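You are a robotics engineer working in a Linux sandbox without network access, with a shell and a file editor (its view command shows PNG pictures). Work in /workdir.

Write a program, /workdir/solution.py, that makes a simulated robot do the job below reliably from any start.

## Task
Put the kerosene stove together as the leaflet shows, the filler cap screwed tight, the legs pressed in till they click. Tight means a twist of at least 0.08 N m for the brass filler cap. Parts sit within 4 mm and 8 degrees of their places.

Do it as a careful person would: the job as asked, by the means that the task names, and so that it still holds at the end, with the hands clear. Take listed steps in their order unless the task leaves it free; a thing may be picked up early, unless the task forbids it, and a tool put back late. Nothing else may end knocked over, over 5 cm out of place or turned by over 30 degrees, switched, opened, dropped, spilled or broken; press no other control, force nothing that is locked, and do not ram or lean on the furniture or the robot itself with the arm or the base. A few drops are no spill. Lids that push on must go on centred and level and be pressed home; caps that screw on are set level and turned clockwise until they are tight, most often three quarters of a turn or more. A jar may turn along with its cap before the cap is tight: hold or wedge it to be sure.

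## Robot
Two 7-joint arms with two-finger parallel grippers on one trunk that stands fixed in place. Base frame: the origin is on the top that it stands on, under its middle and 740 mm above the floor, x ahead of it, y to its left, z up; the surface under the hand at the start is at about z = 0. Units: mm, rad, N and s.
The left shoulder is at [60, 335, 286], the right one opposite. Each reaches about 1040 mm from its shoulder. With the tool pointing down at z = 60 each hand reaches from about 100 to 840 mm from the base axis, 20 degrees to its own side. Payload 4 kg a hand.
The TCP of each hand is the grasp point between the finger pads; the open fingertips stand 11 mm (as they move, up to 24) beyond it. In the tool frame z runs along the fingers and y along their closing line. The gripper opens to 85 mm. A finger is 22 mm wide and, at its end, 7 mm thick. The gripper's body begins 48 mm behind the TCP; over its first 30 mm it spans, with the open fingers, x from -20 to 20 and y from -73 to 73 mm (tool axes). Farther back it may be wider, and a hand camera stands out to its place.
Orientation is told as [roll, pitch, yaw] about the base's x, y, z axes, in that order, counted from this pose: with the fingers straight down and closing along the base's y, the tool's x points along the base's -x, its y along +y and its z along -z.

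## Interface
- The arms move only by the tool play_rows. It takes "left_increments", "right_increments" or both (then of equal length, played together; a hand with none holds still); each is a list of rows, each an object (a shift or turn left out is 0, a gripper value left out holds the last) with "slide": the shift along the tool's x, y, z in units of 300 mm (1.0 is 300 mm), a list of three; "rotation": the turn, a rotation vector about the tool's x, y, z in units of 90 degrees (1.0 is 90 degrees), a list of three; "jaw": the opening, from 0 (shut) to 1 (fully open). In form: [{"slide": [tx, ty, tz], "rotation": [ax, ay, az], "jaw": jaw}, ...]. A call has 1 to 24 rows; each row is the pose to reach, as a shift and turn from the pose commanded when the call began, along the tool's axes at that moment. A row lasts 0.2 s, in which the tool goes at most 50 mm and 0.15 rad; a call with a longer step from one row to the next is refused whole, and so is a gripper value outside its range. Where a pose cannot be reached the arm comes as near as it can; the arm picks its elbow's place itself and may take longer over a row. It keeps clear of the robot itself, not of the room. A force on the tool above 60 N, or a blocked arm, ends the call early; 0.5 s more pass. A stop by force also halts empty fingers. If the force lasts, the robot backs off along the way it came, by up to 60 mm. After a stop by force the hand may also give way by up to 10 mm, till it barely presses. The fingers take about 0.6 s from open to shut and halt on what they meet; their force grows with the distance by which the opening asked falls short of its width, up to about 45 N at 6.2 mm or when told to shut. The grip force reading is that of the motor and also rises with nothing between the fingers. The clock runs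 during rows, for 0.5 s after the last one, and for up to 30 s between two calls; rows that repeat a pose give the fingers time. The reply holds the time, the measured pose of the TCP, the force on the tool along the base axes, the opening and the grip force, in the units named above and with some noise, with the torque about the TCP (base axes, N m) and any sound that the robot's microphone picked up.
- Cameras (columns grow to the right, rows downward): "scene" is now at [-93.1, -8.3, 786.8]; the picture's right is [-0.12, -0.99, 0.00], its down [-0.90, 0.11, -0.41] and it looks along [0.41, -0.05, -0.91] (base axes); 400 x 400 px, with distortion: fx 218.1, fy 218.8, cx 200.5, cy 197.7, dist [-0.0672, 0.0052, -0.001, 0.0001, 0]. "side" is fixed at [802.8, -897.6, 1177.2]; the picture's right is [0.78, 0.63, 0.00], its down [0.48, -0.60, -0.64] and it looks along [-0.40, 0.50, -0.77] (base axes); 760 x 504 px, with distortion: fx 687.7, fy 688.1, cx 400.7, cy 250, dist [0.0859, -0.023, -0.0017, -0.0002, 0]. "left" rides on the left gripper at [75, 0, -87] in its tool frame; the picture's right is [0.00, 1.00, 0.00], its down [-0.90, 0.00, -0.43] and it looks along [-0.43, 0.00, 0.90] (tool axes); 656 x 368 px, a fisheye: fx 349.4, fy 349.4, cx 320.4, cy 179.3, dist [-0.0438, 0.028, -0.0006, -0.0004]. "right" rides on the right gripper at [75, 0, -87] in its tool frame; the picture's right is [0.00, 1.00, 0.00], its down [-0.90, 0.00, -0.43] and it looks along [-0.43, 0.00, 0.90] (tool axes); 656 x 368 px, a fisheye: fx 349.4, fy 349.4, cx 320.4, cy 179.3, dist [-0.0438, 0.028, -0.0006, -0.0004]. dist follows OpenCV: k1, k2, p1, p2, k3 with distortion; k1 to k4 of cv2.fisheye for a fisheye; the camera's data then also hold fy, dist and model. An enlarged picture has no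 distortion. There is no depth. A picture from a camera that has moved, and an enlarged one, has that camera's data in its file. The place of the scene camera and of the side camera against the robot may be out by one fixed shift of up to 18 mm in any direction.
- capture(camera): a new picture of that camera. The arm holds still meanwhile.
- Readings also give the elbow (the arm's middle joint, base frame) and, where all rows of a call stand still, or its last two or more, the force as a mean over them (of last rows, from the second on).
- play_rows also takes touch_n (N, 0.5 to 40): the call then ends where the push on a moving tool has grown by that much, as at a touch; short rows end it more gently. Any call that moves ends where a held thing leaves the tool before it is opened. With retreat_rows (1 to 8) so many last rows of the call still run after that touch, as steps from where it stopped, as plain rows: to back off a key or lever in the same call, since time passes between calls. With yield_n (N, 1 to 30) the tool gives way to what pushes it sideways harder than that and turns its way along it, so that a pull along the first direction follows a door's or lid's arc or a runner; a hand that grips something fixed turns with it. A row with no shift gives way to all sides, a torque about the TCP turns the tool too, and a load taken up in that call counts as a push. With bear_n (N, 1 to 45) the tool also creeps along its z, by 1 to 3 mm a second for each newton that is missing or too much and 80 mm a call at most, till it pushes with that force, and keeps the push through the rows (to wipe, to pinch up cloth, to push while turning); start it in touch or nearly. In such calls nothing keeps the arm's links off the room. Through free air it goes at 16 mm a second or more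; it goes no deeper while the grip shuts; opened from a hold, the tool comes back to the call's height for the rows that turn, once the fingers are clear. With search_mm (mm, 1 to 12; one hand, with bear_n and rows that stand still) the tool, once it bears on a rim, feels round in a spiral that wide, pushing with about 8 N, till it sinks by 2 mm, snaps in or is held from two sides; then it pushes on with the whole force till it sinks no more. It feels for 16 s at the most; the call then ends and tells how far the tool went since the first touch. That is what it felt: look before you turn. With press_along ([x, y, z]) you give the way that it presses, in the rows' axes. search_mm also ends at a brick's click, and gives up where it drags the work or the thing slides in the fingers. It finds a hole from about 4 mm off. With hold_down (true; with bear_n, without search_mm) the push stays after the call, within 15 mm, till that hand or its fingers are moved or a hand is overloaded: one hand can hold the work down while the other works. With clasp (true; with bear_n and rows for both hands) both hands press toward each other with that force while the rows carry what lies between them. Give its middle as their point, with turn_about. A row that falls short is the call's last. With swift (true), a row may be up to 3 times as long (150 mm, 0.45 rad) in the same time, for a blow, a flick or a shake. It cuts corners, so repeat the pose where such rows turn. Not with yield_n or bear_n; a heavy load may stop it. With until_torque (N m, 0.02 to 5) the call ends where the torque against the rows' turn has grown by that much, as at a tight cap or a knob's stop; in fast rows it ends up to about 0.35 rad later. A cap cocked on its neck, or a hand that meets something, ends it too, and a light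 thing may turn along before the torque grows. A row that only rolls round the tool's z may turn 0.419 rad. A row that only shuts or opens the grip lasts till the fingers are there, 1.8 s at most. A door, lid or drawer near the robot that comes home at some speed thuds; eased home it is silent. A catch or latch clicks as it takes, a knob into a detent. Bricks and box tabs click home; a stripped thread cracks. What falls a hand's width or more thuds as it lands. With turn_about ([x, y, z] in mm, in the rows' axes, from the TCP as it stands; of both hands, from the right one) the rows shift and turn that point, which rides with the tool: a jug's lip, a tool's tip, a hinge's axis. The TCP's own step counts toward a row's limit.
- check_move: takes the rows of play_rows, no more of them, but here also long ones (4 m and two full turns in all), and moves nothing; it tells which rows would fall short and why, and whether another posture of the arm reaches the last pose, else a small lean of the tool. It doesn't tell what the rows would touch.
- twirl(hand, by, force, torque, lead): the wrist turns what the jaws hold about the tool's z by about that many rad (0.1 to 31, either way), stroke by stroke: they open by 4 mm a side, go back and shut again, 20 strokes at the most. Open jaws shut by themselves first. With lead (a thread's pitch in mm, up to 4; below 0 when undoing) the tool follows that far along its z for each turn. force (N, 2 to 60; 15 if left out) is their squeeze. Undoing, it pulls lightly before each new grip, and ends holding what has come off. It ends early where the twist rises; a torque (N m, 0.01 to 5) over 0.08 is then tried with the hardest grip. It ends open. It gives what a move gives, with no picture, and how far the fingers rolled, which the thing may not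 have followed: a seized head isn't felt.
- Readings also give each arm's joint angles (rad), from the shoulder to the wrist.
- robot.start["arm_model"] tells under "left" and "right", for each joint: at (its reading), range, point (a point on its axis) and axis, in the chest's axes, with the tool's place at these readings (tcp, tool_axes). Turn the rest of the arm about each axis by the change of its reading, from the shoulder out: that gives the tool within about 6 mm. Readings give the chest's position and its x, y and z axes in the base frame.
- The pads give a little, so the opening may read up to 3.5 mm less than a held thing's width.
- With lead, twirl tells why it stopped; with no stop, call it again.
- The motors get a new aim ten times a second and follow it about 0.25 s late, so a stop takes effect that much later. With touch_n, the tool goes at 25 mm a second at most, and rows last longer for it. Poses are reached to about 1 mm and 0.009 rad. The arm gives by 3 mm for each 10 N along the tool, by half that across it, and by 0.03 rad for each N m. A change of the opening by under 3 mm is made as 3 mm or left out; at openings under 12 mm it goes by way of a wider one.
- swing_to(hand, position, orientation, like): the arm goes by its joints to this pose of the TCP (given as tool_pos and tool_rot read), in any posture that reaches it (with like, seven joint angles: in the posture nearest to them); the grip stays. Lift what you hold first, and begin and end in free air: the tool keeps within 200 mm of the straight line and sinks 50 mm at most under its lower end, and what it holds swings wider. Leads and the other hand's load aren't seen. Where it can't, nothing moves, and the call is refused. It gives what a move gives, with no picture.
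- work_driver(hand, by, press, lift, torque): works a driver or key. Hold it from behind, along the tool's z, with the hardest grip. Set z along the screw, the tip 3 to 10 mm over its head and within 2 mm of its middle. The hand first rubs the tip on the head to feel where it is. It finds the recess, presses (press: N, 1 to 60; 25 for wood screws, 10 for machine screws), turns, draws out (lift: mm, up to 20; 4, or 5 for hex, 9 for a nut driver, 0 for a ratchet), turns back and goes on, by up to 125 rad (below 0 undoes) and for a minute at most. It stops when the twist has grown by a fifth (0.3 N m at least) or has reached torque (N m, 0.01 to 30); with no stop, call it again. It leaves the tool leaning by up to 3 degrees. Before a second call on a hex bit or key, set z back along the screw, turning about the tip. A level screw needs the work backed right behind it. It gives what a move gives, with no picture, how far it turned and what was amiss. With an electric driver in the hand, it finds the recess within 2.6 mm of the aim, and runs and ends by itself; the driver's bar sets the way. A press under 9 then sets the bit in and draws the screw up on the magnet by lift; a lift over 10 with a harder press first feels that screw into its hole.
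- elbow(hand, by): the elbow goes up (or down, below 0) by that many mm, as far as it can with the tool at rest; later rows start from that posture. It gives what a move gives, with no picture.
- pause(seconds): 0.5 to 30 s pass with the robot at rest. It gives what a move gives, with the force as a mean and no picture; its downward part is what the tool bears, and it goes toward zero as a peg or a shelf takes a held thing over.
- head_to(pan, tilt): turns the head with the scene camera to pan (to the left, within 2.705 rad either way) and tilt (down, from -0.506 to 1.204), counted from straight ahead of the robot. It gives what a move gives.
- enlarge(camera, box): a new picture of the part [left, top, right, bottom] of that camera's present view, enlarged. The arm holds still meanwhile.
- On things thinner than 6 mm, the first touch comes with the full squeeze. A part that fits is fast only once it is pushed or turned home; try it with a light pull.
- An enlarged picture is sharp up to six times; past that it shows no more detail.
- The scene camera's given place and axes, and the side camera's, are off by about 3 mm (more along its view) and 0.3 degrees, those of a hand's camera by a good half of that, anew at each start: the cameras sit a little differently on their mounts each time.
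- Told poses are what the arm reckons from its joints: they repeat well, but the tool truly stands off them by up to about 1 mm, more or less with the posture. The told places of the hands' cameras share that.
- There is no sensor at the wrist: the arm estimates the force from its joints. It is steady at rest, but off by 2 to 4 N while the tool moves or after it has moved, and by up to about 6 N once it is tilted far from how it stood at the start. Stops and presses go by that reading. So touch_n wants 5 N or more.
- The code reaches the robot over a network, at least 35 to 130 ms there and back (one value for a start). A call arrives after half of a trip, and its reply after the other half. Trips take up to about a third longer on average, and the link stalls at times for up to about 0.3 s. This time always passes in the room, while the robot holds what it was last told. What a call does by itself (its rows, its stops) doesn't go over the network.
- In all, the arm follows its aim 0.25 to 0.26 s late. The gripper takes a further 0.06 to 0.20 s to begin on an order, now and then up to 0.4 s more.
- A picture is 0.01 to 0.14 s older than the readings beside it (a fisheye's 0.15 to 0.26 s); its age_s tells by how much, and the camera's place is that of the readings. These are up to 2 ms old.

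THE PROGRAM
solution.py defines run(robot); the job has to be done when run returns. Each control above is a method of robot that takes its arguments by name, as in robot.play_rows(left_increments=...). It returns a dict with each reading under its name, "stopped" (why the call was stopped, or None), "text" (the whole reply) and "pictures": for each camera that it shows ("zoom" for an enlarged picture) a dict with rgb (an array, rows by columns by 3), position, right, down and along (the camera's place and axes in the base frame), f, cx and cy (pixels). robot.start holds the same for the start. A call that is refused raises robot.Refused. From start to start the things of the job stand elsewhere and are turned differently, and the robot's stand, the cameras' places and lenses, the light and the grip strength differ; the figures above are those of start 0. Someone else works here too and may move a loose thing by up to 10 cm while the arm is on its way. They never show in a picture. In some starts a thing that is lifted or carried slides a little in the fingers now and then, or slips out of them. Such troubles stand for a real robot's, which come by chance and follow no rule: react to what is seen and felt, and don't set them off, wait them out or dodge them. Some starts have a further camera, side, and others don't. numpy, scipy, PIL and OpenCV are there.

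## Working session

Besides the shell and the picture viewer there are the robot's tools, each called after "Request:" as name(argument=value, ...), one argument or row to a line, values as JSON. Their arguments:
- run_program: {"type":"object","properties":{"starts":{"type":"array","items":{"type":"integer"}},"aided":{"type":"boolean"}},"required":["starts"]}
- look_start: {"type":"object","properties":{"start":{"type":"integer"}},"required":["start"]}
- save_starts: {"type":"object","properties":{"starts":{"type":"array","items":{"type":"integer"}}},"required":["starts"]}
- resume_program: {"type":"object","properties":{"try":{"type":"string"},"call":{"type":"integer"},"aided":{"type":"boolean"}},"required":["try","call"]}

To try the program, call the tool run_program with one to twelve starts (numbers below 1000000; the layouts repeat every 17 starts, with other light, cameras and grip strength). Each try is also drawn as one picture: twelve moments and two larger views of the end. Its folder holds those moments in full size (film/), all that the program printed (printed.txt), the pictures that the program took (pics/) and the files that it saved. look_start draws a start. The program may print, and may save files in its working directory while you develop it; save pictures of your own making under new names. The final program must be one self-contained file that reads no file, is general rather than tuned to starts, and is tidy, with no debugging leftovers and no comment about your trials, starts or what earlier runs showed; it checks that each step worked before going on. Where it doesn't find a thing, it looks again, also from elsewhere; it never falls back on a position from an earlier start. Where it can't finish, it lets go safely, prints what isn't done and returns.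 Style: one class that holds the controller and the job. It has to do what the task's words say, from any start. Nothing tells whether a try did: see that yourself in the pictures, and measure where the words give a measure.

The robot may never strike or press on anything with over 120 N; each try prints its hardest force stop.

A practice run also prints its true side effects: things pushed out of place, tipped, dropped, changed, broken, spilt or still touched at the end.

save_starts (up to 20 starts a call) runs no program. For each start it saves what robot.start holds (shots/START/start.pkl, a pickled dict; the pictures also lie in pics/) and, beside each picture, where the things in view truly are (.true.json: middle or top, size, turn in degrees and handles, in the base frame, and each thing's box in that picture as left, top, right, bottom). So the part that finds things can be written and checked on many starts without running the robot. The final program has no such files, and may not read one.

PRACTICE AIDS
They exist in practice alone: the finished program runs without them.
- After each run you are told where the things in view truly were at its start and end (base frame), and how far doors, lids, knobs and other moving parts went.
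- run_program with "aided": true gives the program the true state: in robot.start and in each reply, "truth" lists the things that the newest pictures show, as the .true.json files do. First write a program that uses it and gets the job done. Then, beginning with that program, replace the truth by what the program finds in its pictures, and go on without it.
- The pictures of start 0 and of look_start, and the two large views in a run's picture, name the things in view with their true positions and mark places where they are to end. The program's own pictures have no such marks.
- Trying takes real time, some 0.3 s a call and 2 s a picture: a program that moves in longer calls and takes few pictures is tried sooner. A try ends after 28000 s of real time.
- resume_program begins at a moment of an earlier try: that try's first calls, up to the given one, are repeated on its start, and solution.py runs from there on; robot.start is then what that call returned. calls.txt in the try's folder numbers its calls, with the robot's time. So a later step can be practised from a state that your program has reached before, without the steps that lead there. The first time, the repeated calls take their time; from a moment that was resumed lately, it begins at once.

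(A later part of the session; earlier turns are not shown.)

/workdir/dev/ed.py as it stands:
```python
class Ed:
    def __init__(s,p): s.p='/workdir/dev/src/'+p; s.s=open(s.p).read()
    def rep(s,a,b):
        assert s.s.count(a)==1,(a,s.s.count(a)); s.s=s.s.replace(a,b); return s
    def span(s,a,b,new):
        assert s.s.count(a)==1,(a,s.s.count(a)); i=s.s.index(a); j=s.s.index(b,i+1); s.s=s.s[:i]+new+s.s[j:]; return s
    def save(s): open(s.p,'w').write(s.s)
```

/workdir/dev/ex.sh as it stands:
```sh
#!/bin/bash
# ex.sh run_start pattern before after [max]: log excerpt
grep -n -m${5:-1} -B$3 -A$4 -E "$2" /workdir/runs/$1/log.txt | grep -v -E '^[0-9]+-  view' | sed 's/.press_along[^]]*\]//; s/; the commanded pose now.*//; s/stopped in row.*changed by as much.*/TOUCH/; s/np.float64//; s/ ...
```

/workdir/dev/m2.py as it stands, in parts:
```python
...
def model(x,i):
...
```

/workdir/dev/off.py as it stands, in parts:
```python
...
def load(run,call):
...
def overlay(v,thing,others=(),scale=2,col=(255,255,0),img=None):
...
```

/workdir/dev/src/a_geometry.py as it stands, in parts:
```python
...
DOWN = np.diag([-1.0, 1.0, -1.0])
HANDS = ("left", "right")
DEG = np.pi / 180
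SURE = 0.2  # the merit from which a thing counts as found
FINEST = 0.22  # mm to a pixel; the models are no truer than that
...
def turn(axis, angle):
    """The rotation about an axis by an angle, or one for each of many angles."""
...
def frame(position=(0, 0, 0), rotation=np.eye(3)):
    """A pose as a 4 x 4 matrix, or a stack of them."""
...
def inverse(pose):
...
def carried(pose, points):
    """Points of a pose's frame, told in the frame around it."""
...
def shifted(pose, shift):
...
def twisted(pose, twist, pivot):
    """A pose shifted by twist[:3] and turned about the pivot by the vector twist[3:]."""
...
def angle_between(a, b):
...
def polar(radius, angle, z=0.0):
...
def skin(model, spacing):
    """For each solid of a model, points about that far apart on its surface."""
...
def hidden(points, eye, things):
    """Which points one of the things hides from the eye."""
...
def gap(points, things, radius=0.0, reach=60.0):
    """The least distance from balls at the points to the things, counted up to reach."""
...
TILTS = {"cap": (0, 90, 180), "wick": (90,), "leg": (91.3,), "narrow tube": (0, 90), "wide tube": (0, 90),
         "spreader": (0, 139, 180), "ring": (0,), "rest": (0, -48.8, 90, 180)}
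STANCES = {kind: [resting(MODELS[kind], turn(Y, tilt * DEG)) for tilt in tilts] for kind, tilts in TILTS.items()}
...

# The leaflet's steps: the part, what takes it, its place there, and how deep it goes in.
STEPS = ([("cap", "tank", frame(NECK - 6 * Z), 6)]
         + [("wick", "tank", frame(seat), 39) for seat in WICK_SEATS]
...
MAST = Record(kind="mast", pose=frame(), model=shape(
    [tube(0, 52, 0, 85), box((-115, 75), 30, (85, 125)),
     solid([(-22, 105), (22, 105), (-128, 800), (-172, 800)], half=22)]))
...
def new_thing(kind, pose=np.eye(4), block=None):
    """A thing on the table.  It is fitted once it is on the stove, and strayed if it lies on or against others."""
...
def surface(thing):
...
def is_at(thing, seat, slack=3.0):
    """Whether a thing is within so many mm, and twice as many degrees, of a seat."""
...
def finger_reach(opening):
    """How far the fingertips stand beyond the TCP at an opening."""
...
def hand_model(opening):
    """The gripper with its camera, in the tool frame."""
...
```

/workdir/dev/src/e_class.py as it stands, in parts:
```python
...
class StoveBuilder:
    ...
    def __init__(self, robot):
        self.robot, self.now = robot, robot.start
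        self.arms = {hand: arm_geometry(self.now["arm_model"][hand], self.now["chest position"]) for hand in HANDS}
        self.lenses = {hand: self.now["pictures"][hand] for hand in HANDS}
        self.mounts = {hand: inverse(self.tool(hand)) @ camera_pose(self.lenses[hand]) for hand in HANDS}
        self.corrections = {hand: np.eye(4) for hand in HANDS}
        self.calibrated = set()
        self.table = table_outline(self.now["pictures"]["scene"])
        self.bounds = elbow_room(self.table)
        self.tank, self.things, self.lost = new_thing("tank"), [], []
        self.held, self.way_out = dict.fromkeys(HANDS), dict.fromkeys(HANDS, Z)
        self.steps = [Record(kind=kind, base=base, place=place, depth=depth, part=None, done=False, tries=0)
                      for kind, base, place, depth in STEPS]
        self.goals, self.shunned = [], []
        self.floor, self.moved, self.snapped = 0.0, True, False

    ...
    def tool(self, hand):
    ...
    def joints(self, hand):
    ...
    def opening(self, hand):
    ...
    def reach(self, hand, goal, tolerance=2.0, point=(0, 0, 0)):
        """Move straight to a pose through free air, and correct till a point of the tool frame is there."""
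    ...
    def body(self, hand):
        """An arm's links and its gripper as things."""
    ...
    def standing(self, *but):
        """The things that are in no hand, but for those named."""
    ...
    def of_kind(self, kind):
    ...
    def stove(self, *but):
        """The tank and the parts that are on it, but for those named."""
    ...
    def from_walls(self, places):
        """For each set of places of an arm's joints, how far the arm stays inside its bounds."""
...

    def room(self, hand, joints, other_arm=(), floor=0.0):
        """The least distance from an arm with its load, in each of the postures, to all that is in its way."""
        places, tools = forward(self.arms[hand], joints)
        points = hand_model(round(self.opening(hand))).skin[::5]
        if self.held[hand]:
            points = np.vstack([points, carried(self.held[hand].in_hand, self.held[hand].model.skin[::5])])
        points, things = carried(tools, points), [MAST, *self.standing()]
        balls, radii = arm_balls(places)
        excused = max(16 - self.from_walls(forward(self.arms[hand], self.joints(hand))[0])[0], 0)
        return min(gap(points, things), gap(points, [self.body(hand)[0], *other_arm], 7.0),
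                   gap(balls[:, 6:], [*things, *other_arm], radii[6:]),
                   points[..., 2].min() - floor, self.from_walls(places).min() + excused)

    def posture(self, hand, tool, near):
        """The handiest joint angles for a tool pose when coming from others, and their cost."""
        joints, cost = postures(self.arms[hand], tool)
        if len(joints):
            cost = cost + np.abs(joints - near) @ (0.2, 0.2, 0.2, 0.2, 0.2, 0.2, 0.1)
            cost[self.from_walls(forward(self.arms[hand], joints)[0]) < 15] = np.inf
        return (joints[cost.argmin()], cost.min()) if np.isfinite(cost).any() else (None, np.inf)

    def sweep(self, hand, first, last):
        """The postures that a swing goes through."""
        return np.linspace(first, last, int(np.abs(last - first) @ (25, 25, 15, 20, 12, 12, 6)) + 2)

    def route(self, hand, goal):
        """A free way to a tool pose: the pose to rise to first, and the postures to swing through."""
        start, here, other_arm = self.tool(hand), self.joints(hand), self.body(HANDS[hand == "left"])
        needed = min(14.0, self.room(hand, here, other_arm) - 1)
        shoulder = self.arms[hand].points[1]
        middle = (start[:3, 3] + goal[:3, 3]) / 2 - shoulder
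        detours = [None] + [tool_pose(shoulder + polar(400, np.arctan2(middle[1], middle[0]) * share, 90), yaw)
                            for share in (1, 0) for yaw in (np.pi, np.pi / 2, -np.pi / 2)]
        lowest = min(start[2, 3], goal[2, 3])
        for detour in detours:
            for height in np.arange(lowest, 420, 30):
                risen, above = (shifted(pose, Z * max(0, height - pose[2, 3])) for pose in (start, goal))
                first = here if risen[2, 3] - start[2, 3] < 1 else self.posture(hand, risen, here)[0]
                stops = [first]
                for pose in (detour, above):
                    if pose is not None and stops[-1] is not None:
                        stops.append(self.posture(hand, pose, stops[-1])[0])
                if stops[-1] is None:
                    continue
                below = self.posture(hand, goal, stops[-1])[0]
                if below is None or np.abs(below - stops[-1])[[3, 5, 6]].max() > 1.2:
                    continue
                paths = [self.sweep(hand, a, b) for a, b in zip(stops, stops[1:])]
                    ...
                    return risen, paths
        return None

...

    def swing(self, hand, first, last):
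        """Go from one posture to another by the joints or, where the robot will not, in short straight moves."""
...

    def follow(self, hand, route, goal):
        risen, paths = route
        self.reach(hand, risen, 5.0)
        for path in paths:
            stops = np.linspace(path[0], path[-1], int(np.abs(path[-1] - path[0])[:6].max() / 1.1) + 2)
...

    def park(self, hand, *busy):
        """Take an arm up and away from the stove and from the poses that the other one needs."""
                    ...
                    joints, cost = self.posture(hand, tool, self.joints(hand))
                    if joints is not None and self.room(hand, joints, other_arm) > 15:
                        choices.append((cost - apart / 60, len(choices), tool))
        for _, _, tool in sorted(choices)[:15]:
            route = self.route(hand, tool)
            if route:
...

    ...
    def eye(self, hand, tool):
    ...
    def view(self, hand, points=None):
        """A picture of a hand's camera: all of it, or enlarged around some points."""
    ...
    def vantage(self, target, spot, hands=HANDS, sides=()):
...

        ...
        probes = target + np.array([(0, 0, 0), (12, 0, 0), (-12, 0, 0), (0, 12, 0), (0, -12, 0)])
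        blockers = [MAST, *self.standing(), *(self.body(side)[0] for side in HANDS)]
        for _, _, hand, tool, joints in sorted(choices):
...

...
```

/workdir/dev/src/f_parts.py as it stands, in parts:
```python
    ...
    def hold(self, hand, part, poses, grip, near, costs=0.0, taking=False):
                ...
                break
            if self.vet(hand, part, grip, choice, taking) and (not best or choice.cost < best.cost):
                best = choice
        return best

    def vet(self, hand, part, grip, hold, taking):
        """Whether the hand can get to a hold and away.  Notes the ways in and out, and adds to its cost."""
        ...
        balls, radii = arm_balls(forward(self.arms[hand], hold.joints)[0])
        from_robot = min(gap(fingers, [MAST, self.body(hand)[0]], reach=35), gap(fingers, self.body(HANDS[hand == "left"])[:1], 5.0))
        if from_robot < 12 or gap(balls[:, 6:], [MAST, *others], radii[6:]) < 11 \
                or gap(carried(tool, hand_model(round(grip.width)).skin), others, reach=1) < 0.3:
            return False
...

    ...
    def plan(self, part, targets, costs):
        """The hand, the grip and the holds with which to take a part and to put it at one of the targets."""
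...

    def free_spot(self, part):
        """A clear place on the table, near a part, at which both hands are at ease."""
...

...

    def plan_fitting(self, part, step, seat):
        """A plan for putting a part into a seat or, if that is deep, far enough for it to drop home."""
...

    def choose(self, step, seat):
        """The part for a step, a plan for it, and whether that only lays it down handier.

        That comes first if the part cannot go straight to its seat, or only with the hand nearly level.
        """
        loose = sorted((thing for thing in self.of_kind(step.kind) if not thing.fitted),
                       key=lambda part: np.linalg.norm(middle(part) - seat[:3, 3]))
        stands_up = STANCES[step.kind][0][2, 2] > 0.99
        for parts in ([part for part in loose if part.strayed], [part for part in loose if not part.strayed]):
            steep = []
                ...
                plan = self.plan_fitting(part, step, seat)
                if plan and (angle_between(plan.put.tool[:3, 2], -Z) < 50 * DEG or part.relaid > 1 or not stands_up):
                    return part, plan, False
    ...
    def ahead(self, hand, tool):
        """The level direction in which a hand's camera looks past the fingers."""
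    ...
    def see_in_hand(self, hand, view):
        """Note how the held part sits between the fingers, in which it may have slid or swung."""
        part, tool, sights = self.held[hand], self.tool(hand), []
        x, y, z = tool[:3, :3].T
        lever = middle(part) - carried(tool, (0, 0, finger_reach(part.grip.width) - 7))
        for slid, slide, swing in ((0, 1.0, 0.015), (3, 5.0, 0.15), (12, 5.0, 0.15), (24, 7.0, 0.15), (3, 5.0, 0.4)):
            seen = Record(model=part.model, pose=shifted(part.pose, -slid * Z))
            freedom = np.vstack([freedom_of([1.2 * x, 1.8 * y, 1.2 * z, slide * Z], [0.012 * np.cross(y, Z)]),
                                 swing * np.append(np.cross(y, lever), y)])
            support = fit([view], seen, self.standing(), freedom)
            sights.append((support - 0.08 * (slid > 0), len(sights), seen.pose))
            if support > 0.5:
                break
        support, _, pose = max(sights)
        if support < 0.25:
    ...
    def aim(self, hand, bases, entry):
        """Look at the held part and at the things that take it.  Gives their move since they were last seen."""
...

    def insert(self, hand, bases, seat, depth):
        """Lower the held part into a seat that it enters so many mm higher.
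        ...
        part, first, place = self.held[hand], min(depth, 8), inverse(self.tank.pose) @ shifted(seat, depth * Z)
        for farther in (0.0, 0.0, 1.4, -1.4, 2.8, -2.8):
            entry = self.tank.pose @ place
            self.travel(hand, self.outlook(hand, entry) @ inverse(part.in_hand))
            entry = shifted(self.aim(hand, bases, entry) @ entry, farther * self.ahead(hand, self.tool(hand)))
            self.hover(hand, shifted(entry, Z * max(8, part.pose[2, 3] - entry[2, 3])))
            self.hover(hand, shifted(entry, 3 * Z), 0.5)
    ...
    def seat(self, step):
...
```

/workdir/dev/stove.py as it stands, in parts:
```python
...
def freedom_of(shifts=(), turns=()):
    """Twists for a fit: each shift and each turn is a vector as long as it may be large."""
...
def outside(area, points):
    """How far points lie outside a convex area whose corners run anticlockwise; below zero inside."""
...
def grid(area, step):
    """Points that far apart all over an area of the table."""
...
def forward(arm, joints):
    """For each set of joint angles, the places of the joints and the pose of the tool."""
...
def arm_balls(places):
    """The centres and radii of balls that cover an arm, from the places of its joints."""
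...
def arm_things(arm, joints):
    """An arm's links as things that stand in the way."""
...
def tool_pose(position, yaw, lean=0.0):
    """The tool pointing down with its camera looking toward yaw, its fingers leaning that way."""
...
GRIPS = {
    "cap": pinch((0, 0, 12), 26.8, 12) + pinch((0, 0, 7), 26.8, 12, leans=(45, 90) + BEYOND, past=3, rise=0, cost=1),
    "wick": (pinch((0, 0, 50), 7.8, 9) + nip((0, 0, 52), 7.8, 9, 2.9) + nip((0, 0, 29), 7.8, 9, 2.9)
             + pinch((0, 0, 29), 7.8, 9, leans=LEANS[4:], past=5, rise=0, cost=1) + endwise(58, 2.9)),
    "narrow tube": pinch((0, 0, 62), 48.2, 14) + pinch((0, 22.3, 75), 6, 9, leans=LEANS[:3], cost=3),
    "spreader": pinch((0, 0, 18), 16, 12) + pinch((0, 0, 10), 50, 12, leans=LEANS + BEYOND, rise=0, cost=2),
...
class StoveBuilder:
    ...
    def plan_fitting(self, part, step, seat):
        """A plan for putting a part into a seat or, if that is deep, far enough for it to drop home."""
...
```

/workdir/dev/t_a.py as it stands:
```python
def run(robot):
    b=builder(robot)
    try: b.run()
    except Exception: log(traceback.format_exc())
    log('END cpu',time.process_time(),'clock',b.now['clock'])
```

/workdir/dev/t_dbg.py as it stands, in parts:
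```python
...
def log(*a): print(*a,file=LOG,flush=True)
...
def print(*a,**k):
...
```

```bash
cd /workdir/dev; cat > /tmp/e2.py <<'E'
import sys; sys.path.insert(0,'/workdir/dev')
from ed import Ed
e=Ed('e_class.py')
e.span('''    def room(self, hand''','''    def posture(''','''    def room(self, hand, joints, other_arm, floor=0.0):
        """The least distances from an arm with its load, over the postures: to the things, and to the robot or the walls."""
        places, tools = forward(self.arms[hand], joints)
        points = hand_model(round(self.opening(hand))).skin[::5]
        if self.held[hand]:
            points = np.vstack([points, carried(self.held[hand].in_hand, self.held[hand].model.skin[::5])])
        points, things, robot = carried(tools, points), self.standing(), [MAST, *other_arm]
        balls, radii = arm_balls(places)
        return np.array([
            min(gap(points, things), gap(balls[:, 6:], things, radii[6:]), points[..., 2].min() - floor),
            min(gap(points, [self.pillars[hand][0], *robot], 8.0), gap(balls[:, 6:], robot, radii[6:] + 8),
                self.from_walls(places).min())])

''')
e.span('''    def route(self, hand''','''    def swing(''','''    def route(self, hand, here, goal, other_arm):
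        """A free way from a posture to a tool pose: how far to rise first, and the postures to swing through."""
        start, at_start = forward(self.arms[hand], here)[1][0], self.room(hand, here, other_arm)
        shoulder = self.arms[hand].points[1]
        middle = (start[:3, 3] + goal[:3, 3]) / 2 - shoulder
        detours = [None] + [tool_pose(shoulder + polar(400, np.arctan2(middle[1], middle[0]) * share, 90), yaw)
                            for share in (1, 0) for yaw in (np.pi, np.pi / 2, -np.pi / 2)]
        for detour in detours:
            for height in np.arange(min(start[2, 3], goal[2, 3]), 420, 30):
                rise, above = max(0, height - start[2, 3]), shifted(goal, Z * max(0, height - goal[2, 3]))
                stops = [here if rise < 1 else self.posture(hand, shifted(start, rise * Z), here)[0]]
                for pose in (detour, above, goal):
                    if pose is not None and stops[-1] is not None:
                        stops.append(self.posture(hand, pose, stops[-1])[0])
                if stops[-1] is None or np.abs(stops[-1] - stops[-2])[[3, 5, 6]].max() > 1.2:
                    continue
                up, *swings, down = (self.sweep(a, b) for a, b in zip([here, *stops], stops))
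                at_goal = np.maximum(self.room(hand, stops[-1], other_arm), (-np.inf, 4))
                needed = np.minimum(np.minimum(at_start, at_goal) - 1, 14)
                if all(self.room(hand, np.vstack(swings), other_arm, self.floor) >= np.maximum(needed, (1, -np.inf))) \\
                        and all(self.room(hand, np.vstack([up, down]), other_arm) >= np.minimum(needed, 4)):
                    return rise, swings
        return None

    def can_get(self, hand, here, goal):
        """Whether there is a way from a posture to a tool pose once the other arm has moved aside."""
        return self.route(hand, here, goal, self.pillars[OTHER[hand]]) is not None

    def travel(self, hand, goal):
        """Bring the tool to a pose by a free way, moving the other arm aside if need be."""
        self.goals.append((hand, goal))
        route = self.route(hand, self.joints(hand), goal, self.body(OTHER[hand]))
        if route is None:
            self.park(OTHER[hand], goal)
            route = self.route(hand, self.joints(hand), goal, self.body(OTHER[hand]))
        if route is None:
            raise RuntimeError(f"the {hand} hand has no free way")
        self.follow(hand, route, goal)

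''')
e.rep('def sweep(self, hand, first, last):','def sweep(self, first, last):')
e.rep('''        risen, paths = route
        self.reach(hand, risen, 5.0)
''','''        rise, paths = route
        self.reach(hand, shifted(self.tool(hand), rise * Z), 5.0)
''')
e.rep('self.room(hand, joints, other_arm) > 15','self.room(hand, joints, other_arm).min() > 15')
e.rep('self.route(hand, tool)','self.route(hand, self.joints(hand), tool, other_arm)')
e.rep('''        blockers = [MAST, *self.standing(), *(self.body(side)[0] for side in HANDS)]''','''        blockers = [MAST, *self.standing(), *(pillar[0] for pillar in self.pillars.values())]''')
e.rep('''            if self.room(hand, joints, floor=self.floor) > 25 and \\
                    hidden(probes, self.eye(hand, tool)[:3, 3], blockers).mean() < 0.5:
''','''            if self.room(hand, joints, self.pillars[OTHER[hand]], self.floor).min() > 20 \\
                    and hidden(probes, self.eye(hand, tool)[:3, 3], blockers).mean() < 0.5 \\
                    and self.can_get(hand, self.joints(hand), tool):
''')
e.rep('''        self.lenses = {''','''        self.pillars = {hand: arm_things(arm, np.zeros(7))[:2] for hand, arm in self.arms.items()}
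        self.lenses = {''')
e.s=e.s.replace('HANDS[hand == "left"]','OTHER[hand]')
e.save()
e=Ed('a_geometry.py')
e.rep('HANDS = ("left", "right")\n','HANDS = ("left", "right")\nOTHER = dict(zip(HANDS, HANDS[::-1]))\n').save()
e=Ed('f_parts.py')
e.rep('''            if self.vet(hand, part, grip, choice, taking) and (not best or choice.cost < best.cost):
                best = choice
''','''            if self.vet(hand, part, grip, choice, taking) and (not best or choice.cost < best.cost) \\
                    and self.can_get(hand, near, shifted(choice.tool, 70 * choice.way)):
                best = choice
''')
e.span('''        from_robot = min(''','''                or gap(carried(tool, hand_model(round(grip.width))''','''        pillar = self.pillars[OTHER[hand]]
        from_robot = min(gap(fingers, [MAST, self.pillars[hand][0]], reach=35), gap(fingers + [[0 * Z], [150 * Z]], pillar, 3.0),
                         gap(balls[:, 6:], [MAST, *pillar], radii[6:] + 6))
        if from_robot < 12 or gap(balls[:, 6:], others, radii[6:]) < 11 \\
''')
e.span('''    def free_spot(self''','''    def plan_fitting''','''    def free_spots(self, part):
        """A few clear places on the table, near a part, at which both hands are at ease."""
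        spots = grid(self.table, 25)
        obstacles = [MAST, *self.standing(part), *(pillar[0] for pillar in self.pillars.values())]
        taken = np.vstack([surface(thing)[::4, :2] for thing in obstacles])
        room = np.minimum(cKDTree(taken).query(spots[:, :2])[0], -outside(self.table, spots) - 50) - part.model.size / 2
        stretch = sum(np.abs(np.linalg.norm((spots - arm.points[1])[:, :2], axis=1) - 430) for arm in self.arms.values())
        away = np.linalg.norm((spots - middle(part))[:, :2], axis=1)
        merit = 4 * np.minimum(room, 75) - 0.3 * stretch - 0.2 * np.abs(away - 120) - np.maximum(250 - spots[:, 0], 0)
        for _ in range(4):
            spot = spots[merit.argmax()]
            merit[np.linalg.norm(spots - spot, axis=1) < 110] = -np.inf
            yield spot

    def plan_aside(self, part):
        """A plan for laying a part down at a clear place, as nearly upright as can be."""
        stances = [frame(rotation=turn(Z, yaw)) @ shifted(stance, -carried(stance, part.model.centre) * (1, 1, 0))
                   for stance in STANCES[part.kind]
                   for yaw in np.arange(0, 360, 45 if part.model.fold or abs(stance[2, 2]) < 0.99 else 360) * DEG]
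        costs = 8.0 * np.arccos([stance[2, 2] for stance in stances])
        plans = (self.plan(part, [shifted(stance, spot) for stance in stances], costs) for spot in self.free_spots(part))
        return next((plan for plan in plans if plan), None)

''')
e.span('''        part, tool, sights = self.held''','''        support, _, pose = max(sights)''','''        part, tool, sights = self.held[hand], self.tool(hand), []
        x, y, z = tool[:3, :3].T
        tips, across = carried(tool, (0, 0, finger_reach(part.grip.width) - 7)), np.cross(y, Z)
        for slid, swung in [(0, 0.0)] + [(slid, swung) for swung in (0.0, -0.3, 0.3) for slid in (3, 12, 21)]:
            seen = Record(model=part.model, pose=twisted(shifted(part.pose, -slid * Z), np.append(0 * y, swung * y), tips))
            slide, swing, rock = (5.0, 0.17, 0.03 + slid / 200) if slid else (1.0, 0.015, 0.012)
            turns = [np.append(np.cross(axis, middle(seen) - tips), axis) for axis in (swing * y, rock * across)]
            support = fit([view], seen, self.standing(), np.vstack([freedom_of([1.2 * x, 1.8 * y, 1.2 * z, slide * Z]), *turns]))
            sights.append((support - 0.08 * (slid > 0), len(sights), seen.pose))
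            if sights[-1][0] > 0.47:
                break
''')
e.save()
E
python3 /tmp/e2.py && ./build.sh t_dbg.py t_a.py; grep -n 'HANDS\[hand\|self.body(side)\|self.body(hand)\[0\]' src/*.py; sed -i 's/^    b.dir=d$/    b.dir=d; b.pillars={h:arm_things(a,np.zeros(7))[:2] for h,a in b.arms.items()}; b.bounds=elbow_room(b.table)\n    for t in b.things: t.relaid=getattr(t,"relaid",0)/' off.py; grep -n CHECKP ../runs/023_start4/log.txt | sed -n 8,9p; cat > w.py <<'E'
from off import *
import glob
ck=sorted(glob.glob('/workdir/runs/023_start4/ck*.pkl'))
b=load('023_start4',int([c for c in ck if int(c[-8:-4])<367][-1][-8:-4]))
v=view(b,77); b.now=v.now
part=b.of_kind('narrow tube')[0]; part.pose=dict(v.things)['narrow tube']; part.grip=GRIPS['narrow tube'][7]; b.held['left']=part
_fit=stove.fit
def fit(*a):
    s=_fit(*a); print('%.2f'%s,middle(a[1]),a[1].pose[:3,2]); return s
stove.fit=fit
t=time.time(); b.see_in_hand('left',v); print(time.time()-t)
cv2.imwrite('/tmp/m.jpg',overlay(v,part,scale=1))
E
python3 w.py
```

```text
431:CHECKPOINT 347 step 7 narrow tube try 1 clock 584.2
473:CHECKPOINT 380 step 7 narrow tube try 2 clock 653.8
0.21 [252.8   97.22 165.19] [ 0.01 -0.    1.  ]
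0.20 [257.23  98.78 165.46] [-0.06 -0.01  1.  ]
0.39 [267.91 101.94 153.72] [-0.35 -0.11  0.93]
0.25 [260.8   99.77 147.28] [-0.11 -0.04  0.99]
0.16 [248.79  96.   164.6 ] [0.18 0.05 0.98]
0.16 [246.93  95.33 153.47] [0.2  0.05 0.98]
0.21 [248.38  95.94 140.37] [0.17 0.05 0.98]
0.24 [257.41  98.72 160.44] [-0.14 -0.04  0.99]
0.76 [267.94 101.99 153.83] [-0.41 -0.13  0.9 ]
1.7543580532073975
```

```bash
cd /workdir/dev; cat > /tmp/e3.py <<'E'
import sys; sys.path.insert(0,'/workdir/dev')
from ed import Ed
e=Ed('f_parts.py')
e.rep('for swung in (0.0, -0.3, 0.3) for slid','for swung in (0.0, -0.3, 0.3, -0.6, 0.6) for slid')
e.rep('''            entry = shifted(self.aim(hand, bases, entry) @ entry, farther * self.ahead(hand, self.tool(hand)))
''','''            expected = part.pose
            entry = shifted(self.aim(hand, bases, entry) @ entry, farther * self.ahead(hand, self.tool(hand)))
            if not is_at(part, expected, 4.0):
                place = inverse(self.tank.pose) @ shifted(self.seat_as_held(hand, shifted(entry, -depth * Z)), depth * Z)
                continue
''')
e.rep('''    def insert(self''','''    def seat_as_held(self, hand, seat):
        """The turn of a seat at which the held part can be put in, as it now sits in the fingers."""
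        part = self.held[hand]
        grip = Record(tool=inverse(part.in_hand), width=part.grip.width, spare=part.grip.spare)
        hold = self.hold(hand, part, [seat], grip, self.joints(hand))
        if not hold:
            raise RuntimeError(f"the {part.kind} has slid too far in the fingers")
        return hold.pose

    def insert(self''')
e.rep('for farther in (0.0, 0.0, 1.4','for farther in (0.0, 0.0, 0.0, 1.4')
e.save()
E
python3 /tmp/e3.py && ./build.sh t_dbg.py t_a.py; cat > pl.py <<'E'
"""replan every checkpoint of a run offline"""
from off import *
import glob
for run in sys.argv[1:]:
    d=glob.glob('/workdir/runs/%s'%run)[0]; seen=set()
    for l in open(d+'/log.txt'):
        m=re.match(r'CHECKPOINT (\d+) step (\d+) .* try 1 ',l)
        if not m: continue
        b=load(run,int(m[1])); step=b.steps[int(m[2])]; b.shunned=[]
        t=time.process_time()
        try:
            part,p,aside=b.choose(step,b.seat(step))
            print(run,step.kind,middle(part).round(),p.hand,'%.1f'%p.cost,'aside' if aside else '',p.put.pose[:3,3].round() if aside else '',round(angle_between(p.take.tool[:3,2],-Z)/DEG),round(angle_between(p.put.tool[:3,2],-Z)/DEG),'%.1fs'%(time.process_time()-t))
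        except RuntimeError as e: print(run,step.kind,e)
E
python3 pl.py 023_start6 > /tmp/a.txt & python3 pl.py 023_start4 | tail -7; wait; cat /tmp/a.txt
```

```text
023_start4 wide tube [458. 394.  44.] left 4.4   0 0 1.5s
023_start4 leg [250. -96.  74.] left 0.7   0 0 0.9s
023_start4 leg [ 240. -140.   74.] left 1.6   0 0 0.9s
023_start4 leg [ 230. -184.   74.] left 1.0   0 0 0.6s
023_start4 ring [ 376. -137.    7.] left 0.8   0 0 0.2s
023_start4 rest [ 161. -249.   15.] left 11.4   30 30 13.0s
023_start4 rest [  53. -221.   15.] left 7.9   15 15 7.3s
023_start6 cap [136. 521.   9.] left 5.7   15 15 1.6s
023_start6 wick [150. 235.  33.] right 12.2   0 0 3.7s
023_start6 wick [173. 268.  33.] right 11.9   0 0 2.9s
023_start6 wick [118. 258.  33.] right 16.7   30 30 9.6s
023_start6 wick [196. 301.  33.] right 11.6   0 0 3.3s
023_start6 wick [140. 291.  33.] right 16.4   30 30 4.1s
023_start6 wick [163. 323.  33.] right 14.5   15 15 127.2s
023_start6 narrow tube [383. 291.  40.] left 1.8   0 0 0.2s
023_start6 spreader [ 40. 432.  12.] left 18.1 aside [452. 208.   0.] 70 70 8.0s
```

```bash
cd /workdir/dev; cat > w.py <<'E'
from off import *
b=load('023_start4',704); b.shunned=[]
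part=[r for r in b.of_kind('rest') if abs(r.pose[0,3]-134)<20][0]
print(part.pose.round(2), b.tank.pose[:3,3])
for k in (15,16):
    t=time.process_time(); p=b.plan_fitting(part,b.steps[k],b.seat(b.steps[k])); print(p and (p.hand,p.cost),time.process_time()-t)
t=time.process_time(); p=b.plan_aside(part); print(p and (p.hand,p.cost,p.put.pose.round(1),angle_between(p.take.tool[:3,2],-Z)),time.process_time()-t)
ck=[int(l.split()[1]) for l in open('/workdir/runs/023_start6/log.txt') if 'step 6 wick try 1' in l][0]
b=load('023_start6',ck); b.shunned=[]
cg=b.can_get; n=[0]
def can(hand,here,goal):
    t=time.process_time(); r=cg(hand,here,goal)
    j=b.posture(hand,goal,here)[0]
    print(hand,r,'%.1f'%(time.process_time()-t),forward(b.arms[hand],here)[1][0][:3,3].round(),goal[:3,3].round(),goal[:3,2],b.room(hand,here,b.pillars[OTHER[hand]]),j is not None and b.room(hand,j,b.pillars[OTHER[hand]]))
    n[0]+=1
    if n[0]>12: sys.exit()
    return r
b.can_get=can
b.choose(b.steps[6],b.seat(b.steps[6]))
E
python3 w.py
```

```text
[[ -0.99   0.12   0.   124.14]
 [ -0.12  -0.99   0.   -12.44]
 [  0.     0.     1.     0.  ]
 [  0.     0.     0.     1.  ]] [279.99  70.38   0.  ]
None 5.7444599190000005
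None 5.567787759
None 22.268997174
right True 0.1 [262. 106. 145.] [168. 324. 142.] [-0.25 -0.05 -0.97] [13.89 60.  ] [56.04 22.13]
right True 0.0 [262. 106. 145.] [186. 321. 140.] [-0.26  0.02 -0.97] [13.89 60.  ] [58.57 35.52]
right True 0.0 [168. 323.  72.] [287. 123. 188.] [-0.13 -0.22 -0.97] [ 4.2  17.27] [59.24 60.  ]
left True 0.1 [-29. 664. 391.] [203. 342. 133.] [-0.45 -0.21 -0.87] [60.   45.18] [60.  39.7]
left True 0.0 [-29. 664. 391.] [207. 320. 133.] [-0.5   0.04 -0.87] [60.   45.18] [60.   47.52]
left True 0.0 [172. 323.  72.] [292. 124. 188.] [-0.43 -0.25 -0.87] [15.44 12.96] [57.87 60.  ]
left True 0.0 [172. 323.  72.] [293. 117. 188.] [-0.48  0.13 -0.87] [15.44 12.96] [59.76 60.  ]
right True 0.1 [262. 106. 145.] [182. 284. 133.] [-0.21  0.45 -0.87] [13.89 60.  ] [57.76 35.87]
right False 2.9 [167. 315.  72.] [293. 117. 188.] [-0.48  0.13 -0.87] [ 4.2  14.92] [59.77 60.  ]
right False 3.1 [167. 315.  72.] [294. 119. 188.] [-0.5  -0.   -0.87] [ 4.2  14.92] [59.15 60.  ]
right False 2.7 [167. 315.  72.] [292. 115. 188.] [-0.43  0.25 -0.87] [ 4.2  14.92] [60. 60.]
right False 3.0 [167. 315.  72.] [293. 122. 188.] [-0.48 -0.13 -0.87] [ 4.2  14.92] [58.8 60. ]
right False 2.8 [167. 315.  72.] [291. 113. 188.] [-0.35  0.35 -0.87] [ 4.2  14.92] [59.54 60.  ]
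```

```bash
cd /workdir/dev; cat > /tmp/e4.py <<'E'
import sys; sys.path.insert(0,'/workdir/dev')
from ed import Ed
e=Ed('e_class.py')
e.span('''                if all(self.room(hand, np.vstack(swings)''','''        return None

    def can_get''','''                if any(self.room(hand, np.vstack([up, down]), other_arm) < np.minimum(needed, 4)):
                    break
                if all(self.room(hand, np.vstack(swings), other_arm, self.floor) >= np.maximum(needed, (1, -np.inf))):
                    return rise, swings
''').save()
E
python3 /tmp/e4.py; ./build.sh t_dbg.py t_a.py; cat > w.py <<'E'
from off import *
import json,glob
b=load('023_start4',int(sorted(glob.glob('/workdir/runs/023_start4/ck*'))[0][-8:-4]))
T={}
for f in glob.glob('/workdir/shots/4/pics/*.true.json'):
    j=json.load(open(f)); j=j if isinstance(j,list) else j.get('things',j)
    for t in j: T[(t['name'],tuple(t['centre']))]=t
for t in T.values(): print({k:v for k,v in t.items() if k!='box'})
for t in b.things: print(t.kind,middle(t).round(),round(np.arctan2(t.pose[1,0],t.pose[0,0])/DEG))
E
python3 w.py | grep -v -E "stiff wick|^wick \[|stove leg|^leg \[" | cut -c1-220
```

```text
{'name': 'narrow flame tube', 'centre': [325.0, 407.0, 40.0], 'size': [48.0, 48.0, 80.0], 'yaw': 103.0, 'tilt': 0, 'foot_top_z': [0.0, 80.0]}
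{'name': 'brass flame spreader', 'centre': [462.0, 555.0, 13.0], 'size': [50.0, 50.0, 25.0], 'yaw': 23.0, 'tilt': 0, 'foot_top_z': [0.0, 25.0]}
{'name': 'wide flame tube', 'centre': [460.0, 395.0, 44.0], 'size': [94.0, 94.0, 88.0], 'yaw': 53.0, 'tilt': 0, 'foot_top_z': [0.0, 88.0]}
{'name': 'stove top ring', 'centre': [377.0, -136.0, 8.0], 'size': [184.0, 181.0, 15.0], 'yaw': -90.0, 'tilt': 0, 'foot_top_z': [0.0, 15.0]}
{'name': 'iron pot rest', 'centre': [135.0, -15.0, 15.0], 'size': [43.0, 9.0, 30.0], 'yaw': -173.0, 'tilt': 0, 'foot_top_z': [0.0, 30.0]}
{'name': 'iron pot rest', 'centre': [54.0, -217.0, 15.0], 'size': [43.0, 9.0, 30.0], 'yaw': 32.0, 'tilt': 0, 'foot_top_z': [0.0, 30.0]}
{'name': 'iron pot rest', 'centre': [165.0, -246.0, 15.0], 'size': [43.0, 9.0, 30.0], 'yaw': 132.0, 'tilt': 0, 'foot_top_z': [0.0, 30.0]}
{'name': 'brass filler cap', 'centre': [239.0, 463.0, 9.0], 'size': [27.0, 27.0, 18.0], 'yaw': -159.0, 'tilt': 0, 'foot_top_z': [0.0, 18.0]}
leg block [ 240. -140.    9.] 77
wide tube [458. 394.  44.] 0
spreader [460. 554.  12.] 0
cap [235. 461.   9.] 0
leaflet [ 609. -177.  132.] -1
ring [ 376. -137.    7.] 0
wick block [246. 316.  14.] 104
narrow tube [321. 408.  40.] 0
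rest [135. -11.  15.] -173
rest [  53. -221.   15.] 32
rest [ 161. -249.   15.] 132
tank [293. 100.  44.] 0
```

```bash
cd /workdir/dev; cat > /tmp/e5.py <<'E'
import sys; sys.path.insert(0,'/workdir/dev')
from ed import Ed
e=Ed('f_parts.py')
e.rep('''    def choose(self, step, seat):
        """The part for a step, a plan for it, and whether that only lays it down handier.

        That comes first if the part cannot go straight to its seat, or only with the hand nearly level.
        """
''','''    def is_handy(self, part):
        """Whether a part can be taken from above by one of its usual grips."""
        return any(self.hold(hand, part, [part.pose], grip, self.joints(hand), taking=True)
                   for grip in GRIPS[part.kind] if grip.cost == 0 and grip.tool[2, 2] < -0.85 for hand in HANDS)

    def hemmed_in(self, step, seat):
        """The loose parts that would no longer be handy once a step is done."""
        near = [part for part in self.things if part.kind in STANDING_UP and part.kind != step.kind and not part.fitted
                and part.relaid < 2 and np.linalg.norm((middle(part) - seat[:3, 3])[:2]) < 280]
        self.things.append(new_thing(step.kind, seat))
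        near = [part for part in near if not self.is_handy(part)]
        self.things.pop()
        return [part for part in near if self.is_handy(part)]

    def choose(self, step, seat):
        """The part to move next for a step, a plan for it, and whether that only lays it down handier.

        So are laid down parts that the step would hem in, and those that cannot go straight to
        their seat, or only with the hand nearly level.
        """
        for part in self.hemmed_in(step, seat):
            if plan := self.plan_aside(part):
                return part, plan, True
''')
e.rep('''        stands_up = STANCES[step.kind][0][2, 2] > 0.99
''','')
e.rep('''                if plan and (angle_between(plan.put.tool[:3, 2], -Z) < 50 * DEG or part.relaid > 1 or not stands_up):''',
'''                if plan and (plan.put.tool[2, 2] < -0.64 or part.relaid > 1 or part.kind not in STANDING_UP):''')
e.save()
e=Ed('a_geometry.py')
e.rep('''
# The leaflet's steps''','''STANDING_UP = [kind for kind, tilts in TILTS.items() if tilts[0] == 0]

# The leaflet's steps''').save()
E
python3 /tmp/e5.py; ./build.sh t_dbg.py t_a.py; python3 pl.py 023_start6 023_start0 > /tmp/a.txt & python3 pl.py 023_start4 023_start3 > /tmp/b.txt; wait; cat /tmp/[ab].txt | awk '{t=$NF; sub("s","",t); if (t>3.5 || $0~/aside|reached/ || $(NF-1)>0) print}'
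```

```text
023_start6 cap [136. 521.   9.] left 5.7   15 15 1.7s
023_start6 wick [150. 235.  33.] right 12.2   0 0 3.7s
023_start6 wick [118. 258.  33.] right 16.7   30 30 7.2s
023_start6 wick [140. 291.  33.] right 16.4   30 30 4.0s
023_start6 wick [163. 323.  33.] right 14.5   15 15 119.2s
023_start6 spreader [ 40. 432.  12.] left 18.1 aside [452. 208.   0.] 70 70 3.2s
023_start0 cap [273. 367.   9.] right 4.0   15 15 1.2s
023_start0 wick [187.  95.  33.] right 10.9   0 0 5.0s
023_start0 wick [147.  95.  33.] right 10.3   0 0 4.6s
023_start0 wick [187. 135.  33.] right 10.3   0 0 4.3s
023_start0 wick [147. 135.  33.] right 10.5   0 0 4.1s
023_start0 wick [188. 175.  33.] right 10.6   0 0 4.3s
023_start0 wick [148. 175.  33.] right 10.6   0 0 4.4s
023_start0 leg [ 107. -238.   74.] left 4.6   15 15 0.8s
023_start0 rest [ 157. -486.   15.] right 7.1   15 15 0.9s
023_start4 cap [235. 461.   9.] left 4.8   15 15 0.8s
023_start4 wick [275. 282.  33.] right 10.9   0 0 4.2s
023_start4 wick [236. 273.  33.] right 10.4   0 0 3.8s
023_start4 wick [226. 311.  33.] right 10.6   0 0 3.6s
023_start4 wick [265. 321.  33.] right 10.8   0 0 3.9s
023_start4 wick [217. 350.  33.] right 13.0   15 15 5.3s
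023_start4 wick [256. 360.  33.] right 13.1   15 15 5.2s
023_start4 wide tube [135. -11.  15.] left 5.0 aside [450. 167.   0.] 15 15 0.7s
023_start4 rest [ 161. -249.   15.] left 11.4   30 30 4.2s
023_start4 rest [  53. -221.   15.] left 7.9   15 15 1.9s
023_start3 wick [ 345. -237.   33.] left 10.9   0 0 4.8s
023_start3 wick [ 307. -223.   33.] left 10.3   0 0 4.3s
023_start3 wick [ 269. -210.   33.] left 10.2   0 0 4.2s
023_start3 wick [ 331. -274.   33.] left 10.3   0 0 4.2s
023_start3 wick [ 293. -261.   33.] left 10.3   0 0 4.4s
023_start3 wick [ 256. -248.   33.] left 10.3   0 0 4.0s
023_start3 rest [ 903. -263.   15.] right 12.3   30 30 3.5s
023_start3 rest [ 807. -230.    9.] right 10.3 aside [302.  47.   7.] 11 11 9.5s
```

```bash
cd /workdir/dev; cat > /tmp/e6.py <<'E'
import sys; sys.path.insert(0,'/workdir/dev')
from ed import Ed
e=Ed('e_class.py')
e.span('''        for detour in detours:''','''    def can_get''','''        for detour in detours:
            close = []
            for height in np.arange(min(start[2, 3], goal[2, 3]), 420, 30):
                rise, above = max(0, height - start[2, 3]), shifted(goal, Z * max(0, height - goal[2, 3]))
                stops = [here if rise < 1 else self.posture(hand, shifted(start, rise * Z), here)[0]]
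                for pose in (detour, above, goal):
                    if pose is not None and stops[-1] is not None:
                        stops.append(self.posture(hand, pose, stops[-1])[0])
                if stops[-1] is None or np.abs(stops[-1] - stops[-2])[[3, 5, 6]].max() > 1.2:
                    continue
                up, *swings, down = (self.sweep(a, b) for a, b in zip([here, *stops], stops))
                at_goal = np.maximum(self.room(hand, stops[-1], other_arm), (-np.inf, 4))
                at_ends = self.room(hand, np.vstack([up, down]), other_arm)
                if any(at_ends < np.minimum(np.minimum(at_start, at_goal) - 1, 4)):
                    break
                free = self.room(hand, np.vstack(swings), other_arm, self.floor)
                if free[0] > 1 and all(free > np.minimum(at_ends - 1.5, 14)):
                    close.append((free[0], rise, swings))
                    if free[0] > 14:
                        break
            if close:
                return max(close, key=lambda way: way[0])[1:]
        return None

''').save()
E
python3 /tmp/e6.py; ./build.sh t_dbg.py t_a.py; python3 pl.py 023_start6 023_start0 > /tmp/a.txt & python3 pl.py 023_start4 023_start3 > /tmp/b.txt; wait; cat /tmp/[ab].txt | awk '{t=$NF; sub("s","",t); if (t>5.5 || $0~/aside|reached/ || $(NF-1)>0) print}'; ./ex.sh 023_start3 'rest slipped' 4 60 | grep -v -E 'swing|fit rest' | cut -c1-170
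```

```text
023_start6 cap [136. 521.   9.] left 5.7   15 15 1.8s
023_start6 wick [118. 258.  33.] right 16.7   30 30 8.3s
023_start6 wick [140. 291.  33.] right 16.4   30 30 4.5s
023_start6 wick [163. 323.  33.] right 14.5   15 15 3.9s
023_start6 spreader [ 40. 432.  12.] left 18.1 aside [452. 208.   0.] 70 70 3.1s
023_start0 cap [273. 367.   9.] right 4.0   15 15 1.2s
023_start0 leg [ 107. -238.   74.] left 4.6   15 15 0.9s
023_start0 rest [ 157. -486.   15.] right 7.1   15 15 0.9s
023_start4 cap [235. 461.   9.] left 4.8   15 15 0.8s
023_start4 wick [217. 350.  33.] right 13.0   15 15 5.8s
023_start4 wick [256. 360.  33.] right 13.1   15 15 5.6s
023_start4 wide tube [135. -11.  15.] left 5.0 aside [450. 167.   0.] 15 15 0.7s
023_start4 rest [ 161. -249.   15.] left 11.4   30 30 3.8s
023_start4 rest [  53. -221.   15.] left 7.9   15 15 1.9s
023_start3 rest [ 903. -263.   15.] right 12.3   30 30 3.9s
023_start3 rest [ 807. -230.    9.] right 10.3 aside [302.  47.   7.] 11 11 9.1s
  #576 923.2 play_ r [748.6, -259.0, 36.6] [0.002, -0.002, -2.599] F [-0.9, -1.4, -2.1] w 19.3 {'touch_n': 9}  
  #577 924.5 play_ r [748.5, -259.0, 36.6] [0.002, -0.002, -2.599] F [-0.8, -1.6, -1.9] w 8.7   
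  #578 926.9 play_ r [748.4, -258.8, 81.9] [0.002, -0.002, -2.599] F [0.8, -0.9, -2.5] w 8.7 {'touch_n': 20}  
  #579 928.5 play_ r [748.5, -259.8, 201.5] [0.002, -0.002, -2.599] F [-1.2, -1.2, -1.2] w 0.0   heard: thud | stopped in row 4 (right hand): the held thing left the tool
710:SAY the rest slipped out of the right hand
  #580 929.7 play_ r [748.6, -259.8, 201.4] [0.002, -0.002, -2.599] F [-1.0, -0.9, -0.7] w 5.9   
  #581 931.6 play_ r [746.3, -260.0, 233.6] [0.005, 0.002, -2.599] F [-0.3, -1.6, -1.6] w 5.9 {'touch_n': 15}  right hand out of reach, approached as far as the arm can: 
CHECKPOINT 581 step 14 rest try 2 clock 931.6
search rest  [(0.61, 0.87, 1.0, [805.0, -229.0, 9.0]), (0.6, 0.87, 1.0, [805.0, -229.0, 9.0]), (0.58, 0.82, 1.0, [806.0, -229.0, 15.0])]
search rest ZOOM [(0.5, 0.72, 1.0, [804.0, -229.0, 9.0]), (0.5, 0.71, 1.0, [807.0, -228.0, 15.0]), (0.5, 0.71, 1.0, [804.0, -229.0, 9.0])]
search rest ZOOM [(0.4, 0.62, 1.0, [807.0, -230.0, 9.0]), (0.4, 0.61, 1.0, [807.0, -230.0, 9.0]), (0.15, 0.22, 1.0, [798.0, -232.0, 9.0])]
PLAN rest [851.76 -85.36  15.  ] 1 ('right', (8.0), 64, 'tilts', 30, 30) 0.1s
  #589 952.1 play_ r [758.4, -203.4, 180.9] [0.002, -0.352, -0.527] F [-0.7, -1.1, -0.3] w 18.8   
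  #593 960.7 play_ r [836.6, -100.6, 70.0] [-0.002, 0.525, -2.367] F [-0.1, -0.8, -1.8] w 18.8   
  #596 963.1 play_ r [836.2, -100.6, 68.4] [-0.002, 0.525, -2.367] F [-0.6, -0.9, -1.9] w 18.8   
  #597 965.4 play_ r [848.7, -88.1, 37.5] [-0.002, 0.524, -2.367] F [-1.3, -0.7, -2.4] w 18.8 {'touch_n': 9}  
  #598 966.6 play_ r [848.8, -88.0, 37.5] [-0.002, 0.526, -2.365] F [-1.2, -0.6, -2.2] w 8.7   
  #599 969.0 play_ r [848.1, -87.9, 83.0] [-0.002, 0.526, -2.367] F [0.0, -0.7, -3.8] w 8.7 {'touch_n': 20}  
  #602 983.0 pause r [446.7, -53.2, 244.4] [-0.002, 0.527, -0.509] F [-0.8, 0.3, -2.2] w 8.7   
  fit ring [111] s=0.69 at [467.64 -64.89 175.55] moved [ 1.27  0.5  -0.56] [ 0.   -0.    0.32]
  #604 985.1 play_ r [418.1, -35.1, 244.8] [-0.021, 0.496, -0.513] F [0.3, -1.5, -1.6] w 8.7   
  #605 985.9 play_ r [418.6, -35.9, 240.1] [-0.023, 0.494, -0.515] F [0.3, -1.0, -1.2] w 8.7   
  #606 986.7 play_ r [418.8, -36.0, 240.3] [-0.023, 0.494, -0.515] F [0.2, -1.0, -1.2] w 8.7   
  #607 987.4 play_ r [417.6, -35.1, 240.1] [-0.022, 0.494, -0.513] F [0.4, -1.4, -1.2] w 8.7   
  #608 988.2 play_ r [418.3, -34.9, 239.8] [-0.023, 0.494, -0.515] F [-0.4, -1.0, -1.4] w 8.7   
  #609 991.1 play_ r [418.5, -35.2, 230.2] [-0.023, 0.494, -0.513] F [-1.0, -0.8, 1.1] w 8.7 {'touch_n': 7}  
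  #610 992.3 play_ r [418.6, -35.2, 229.0] [-0.023, 0.494, -0.513] F [-1.6, -0.9, -0.1] w 19.3   
  #611 993.5 play_ r [418.5, -35.5, 254.5] [-0.021, 0.494, -0.513] F [-0.9, -0.5, -2.1] w 19.3   
RELEASED rest [406.22 -29.92 183.62] [  0.24   0.14 150.57]
  fit None [112] s=0.43 at [467.3  -65.22  94.05] moved [-0.61 -0.31 -1.57] [ 0.    0.   -0.33]
  fit None [113] s=0.42 at [466.89 -65.07  94.8 ] moved [-1.01 -0.16 -0.81] [0.   0.   0.06]
TRUTH [('iron pot rest', [411.0, -32.0, 205.0], 151.0, 31)] mine [415.28 -35.25 197.2 ]
SAY the rest does not sit in its place
CHECKPOINT 617 step 14 rest try 3 clock 1001.7
```

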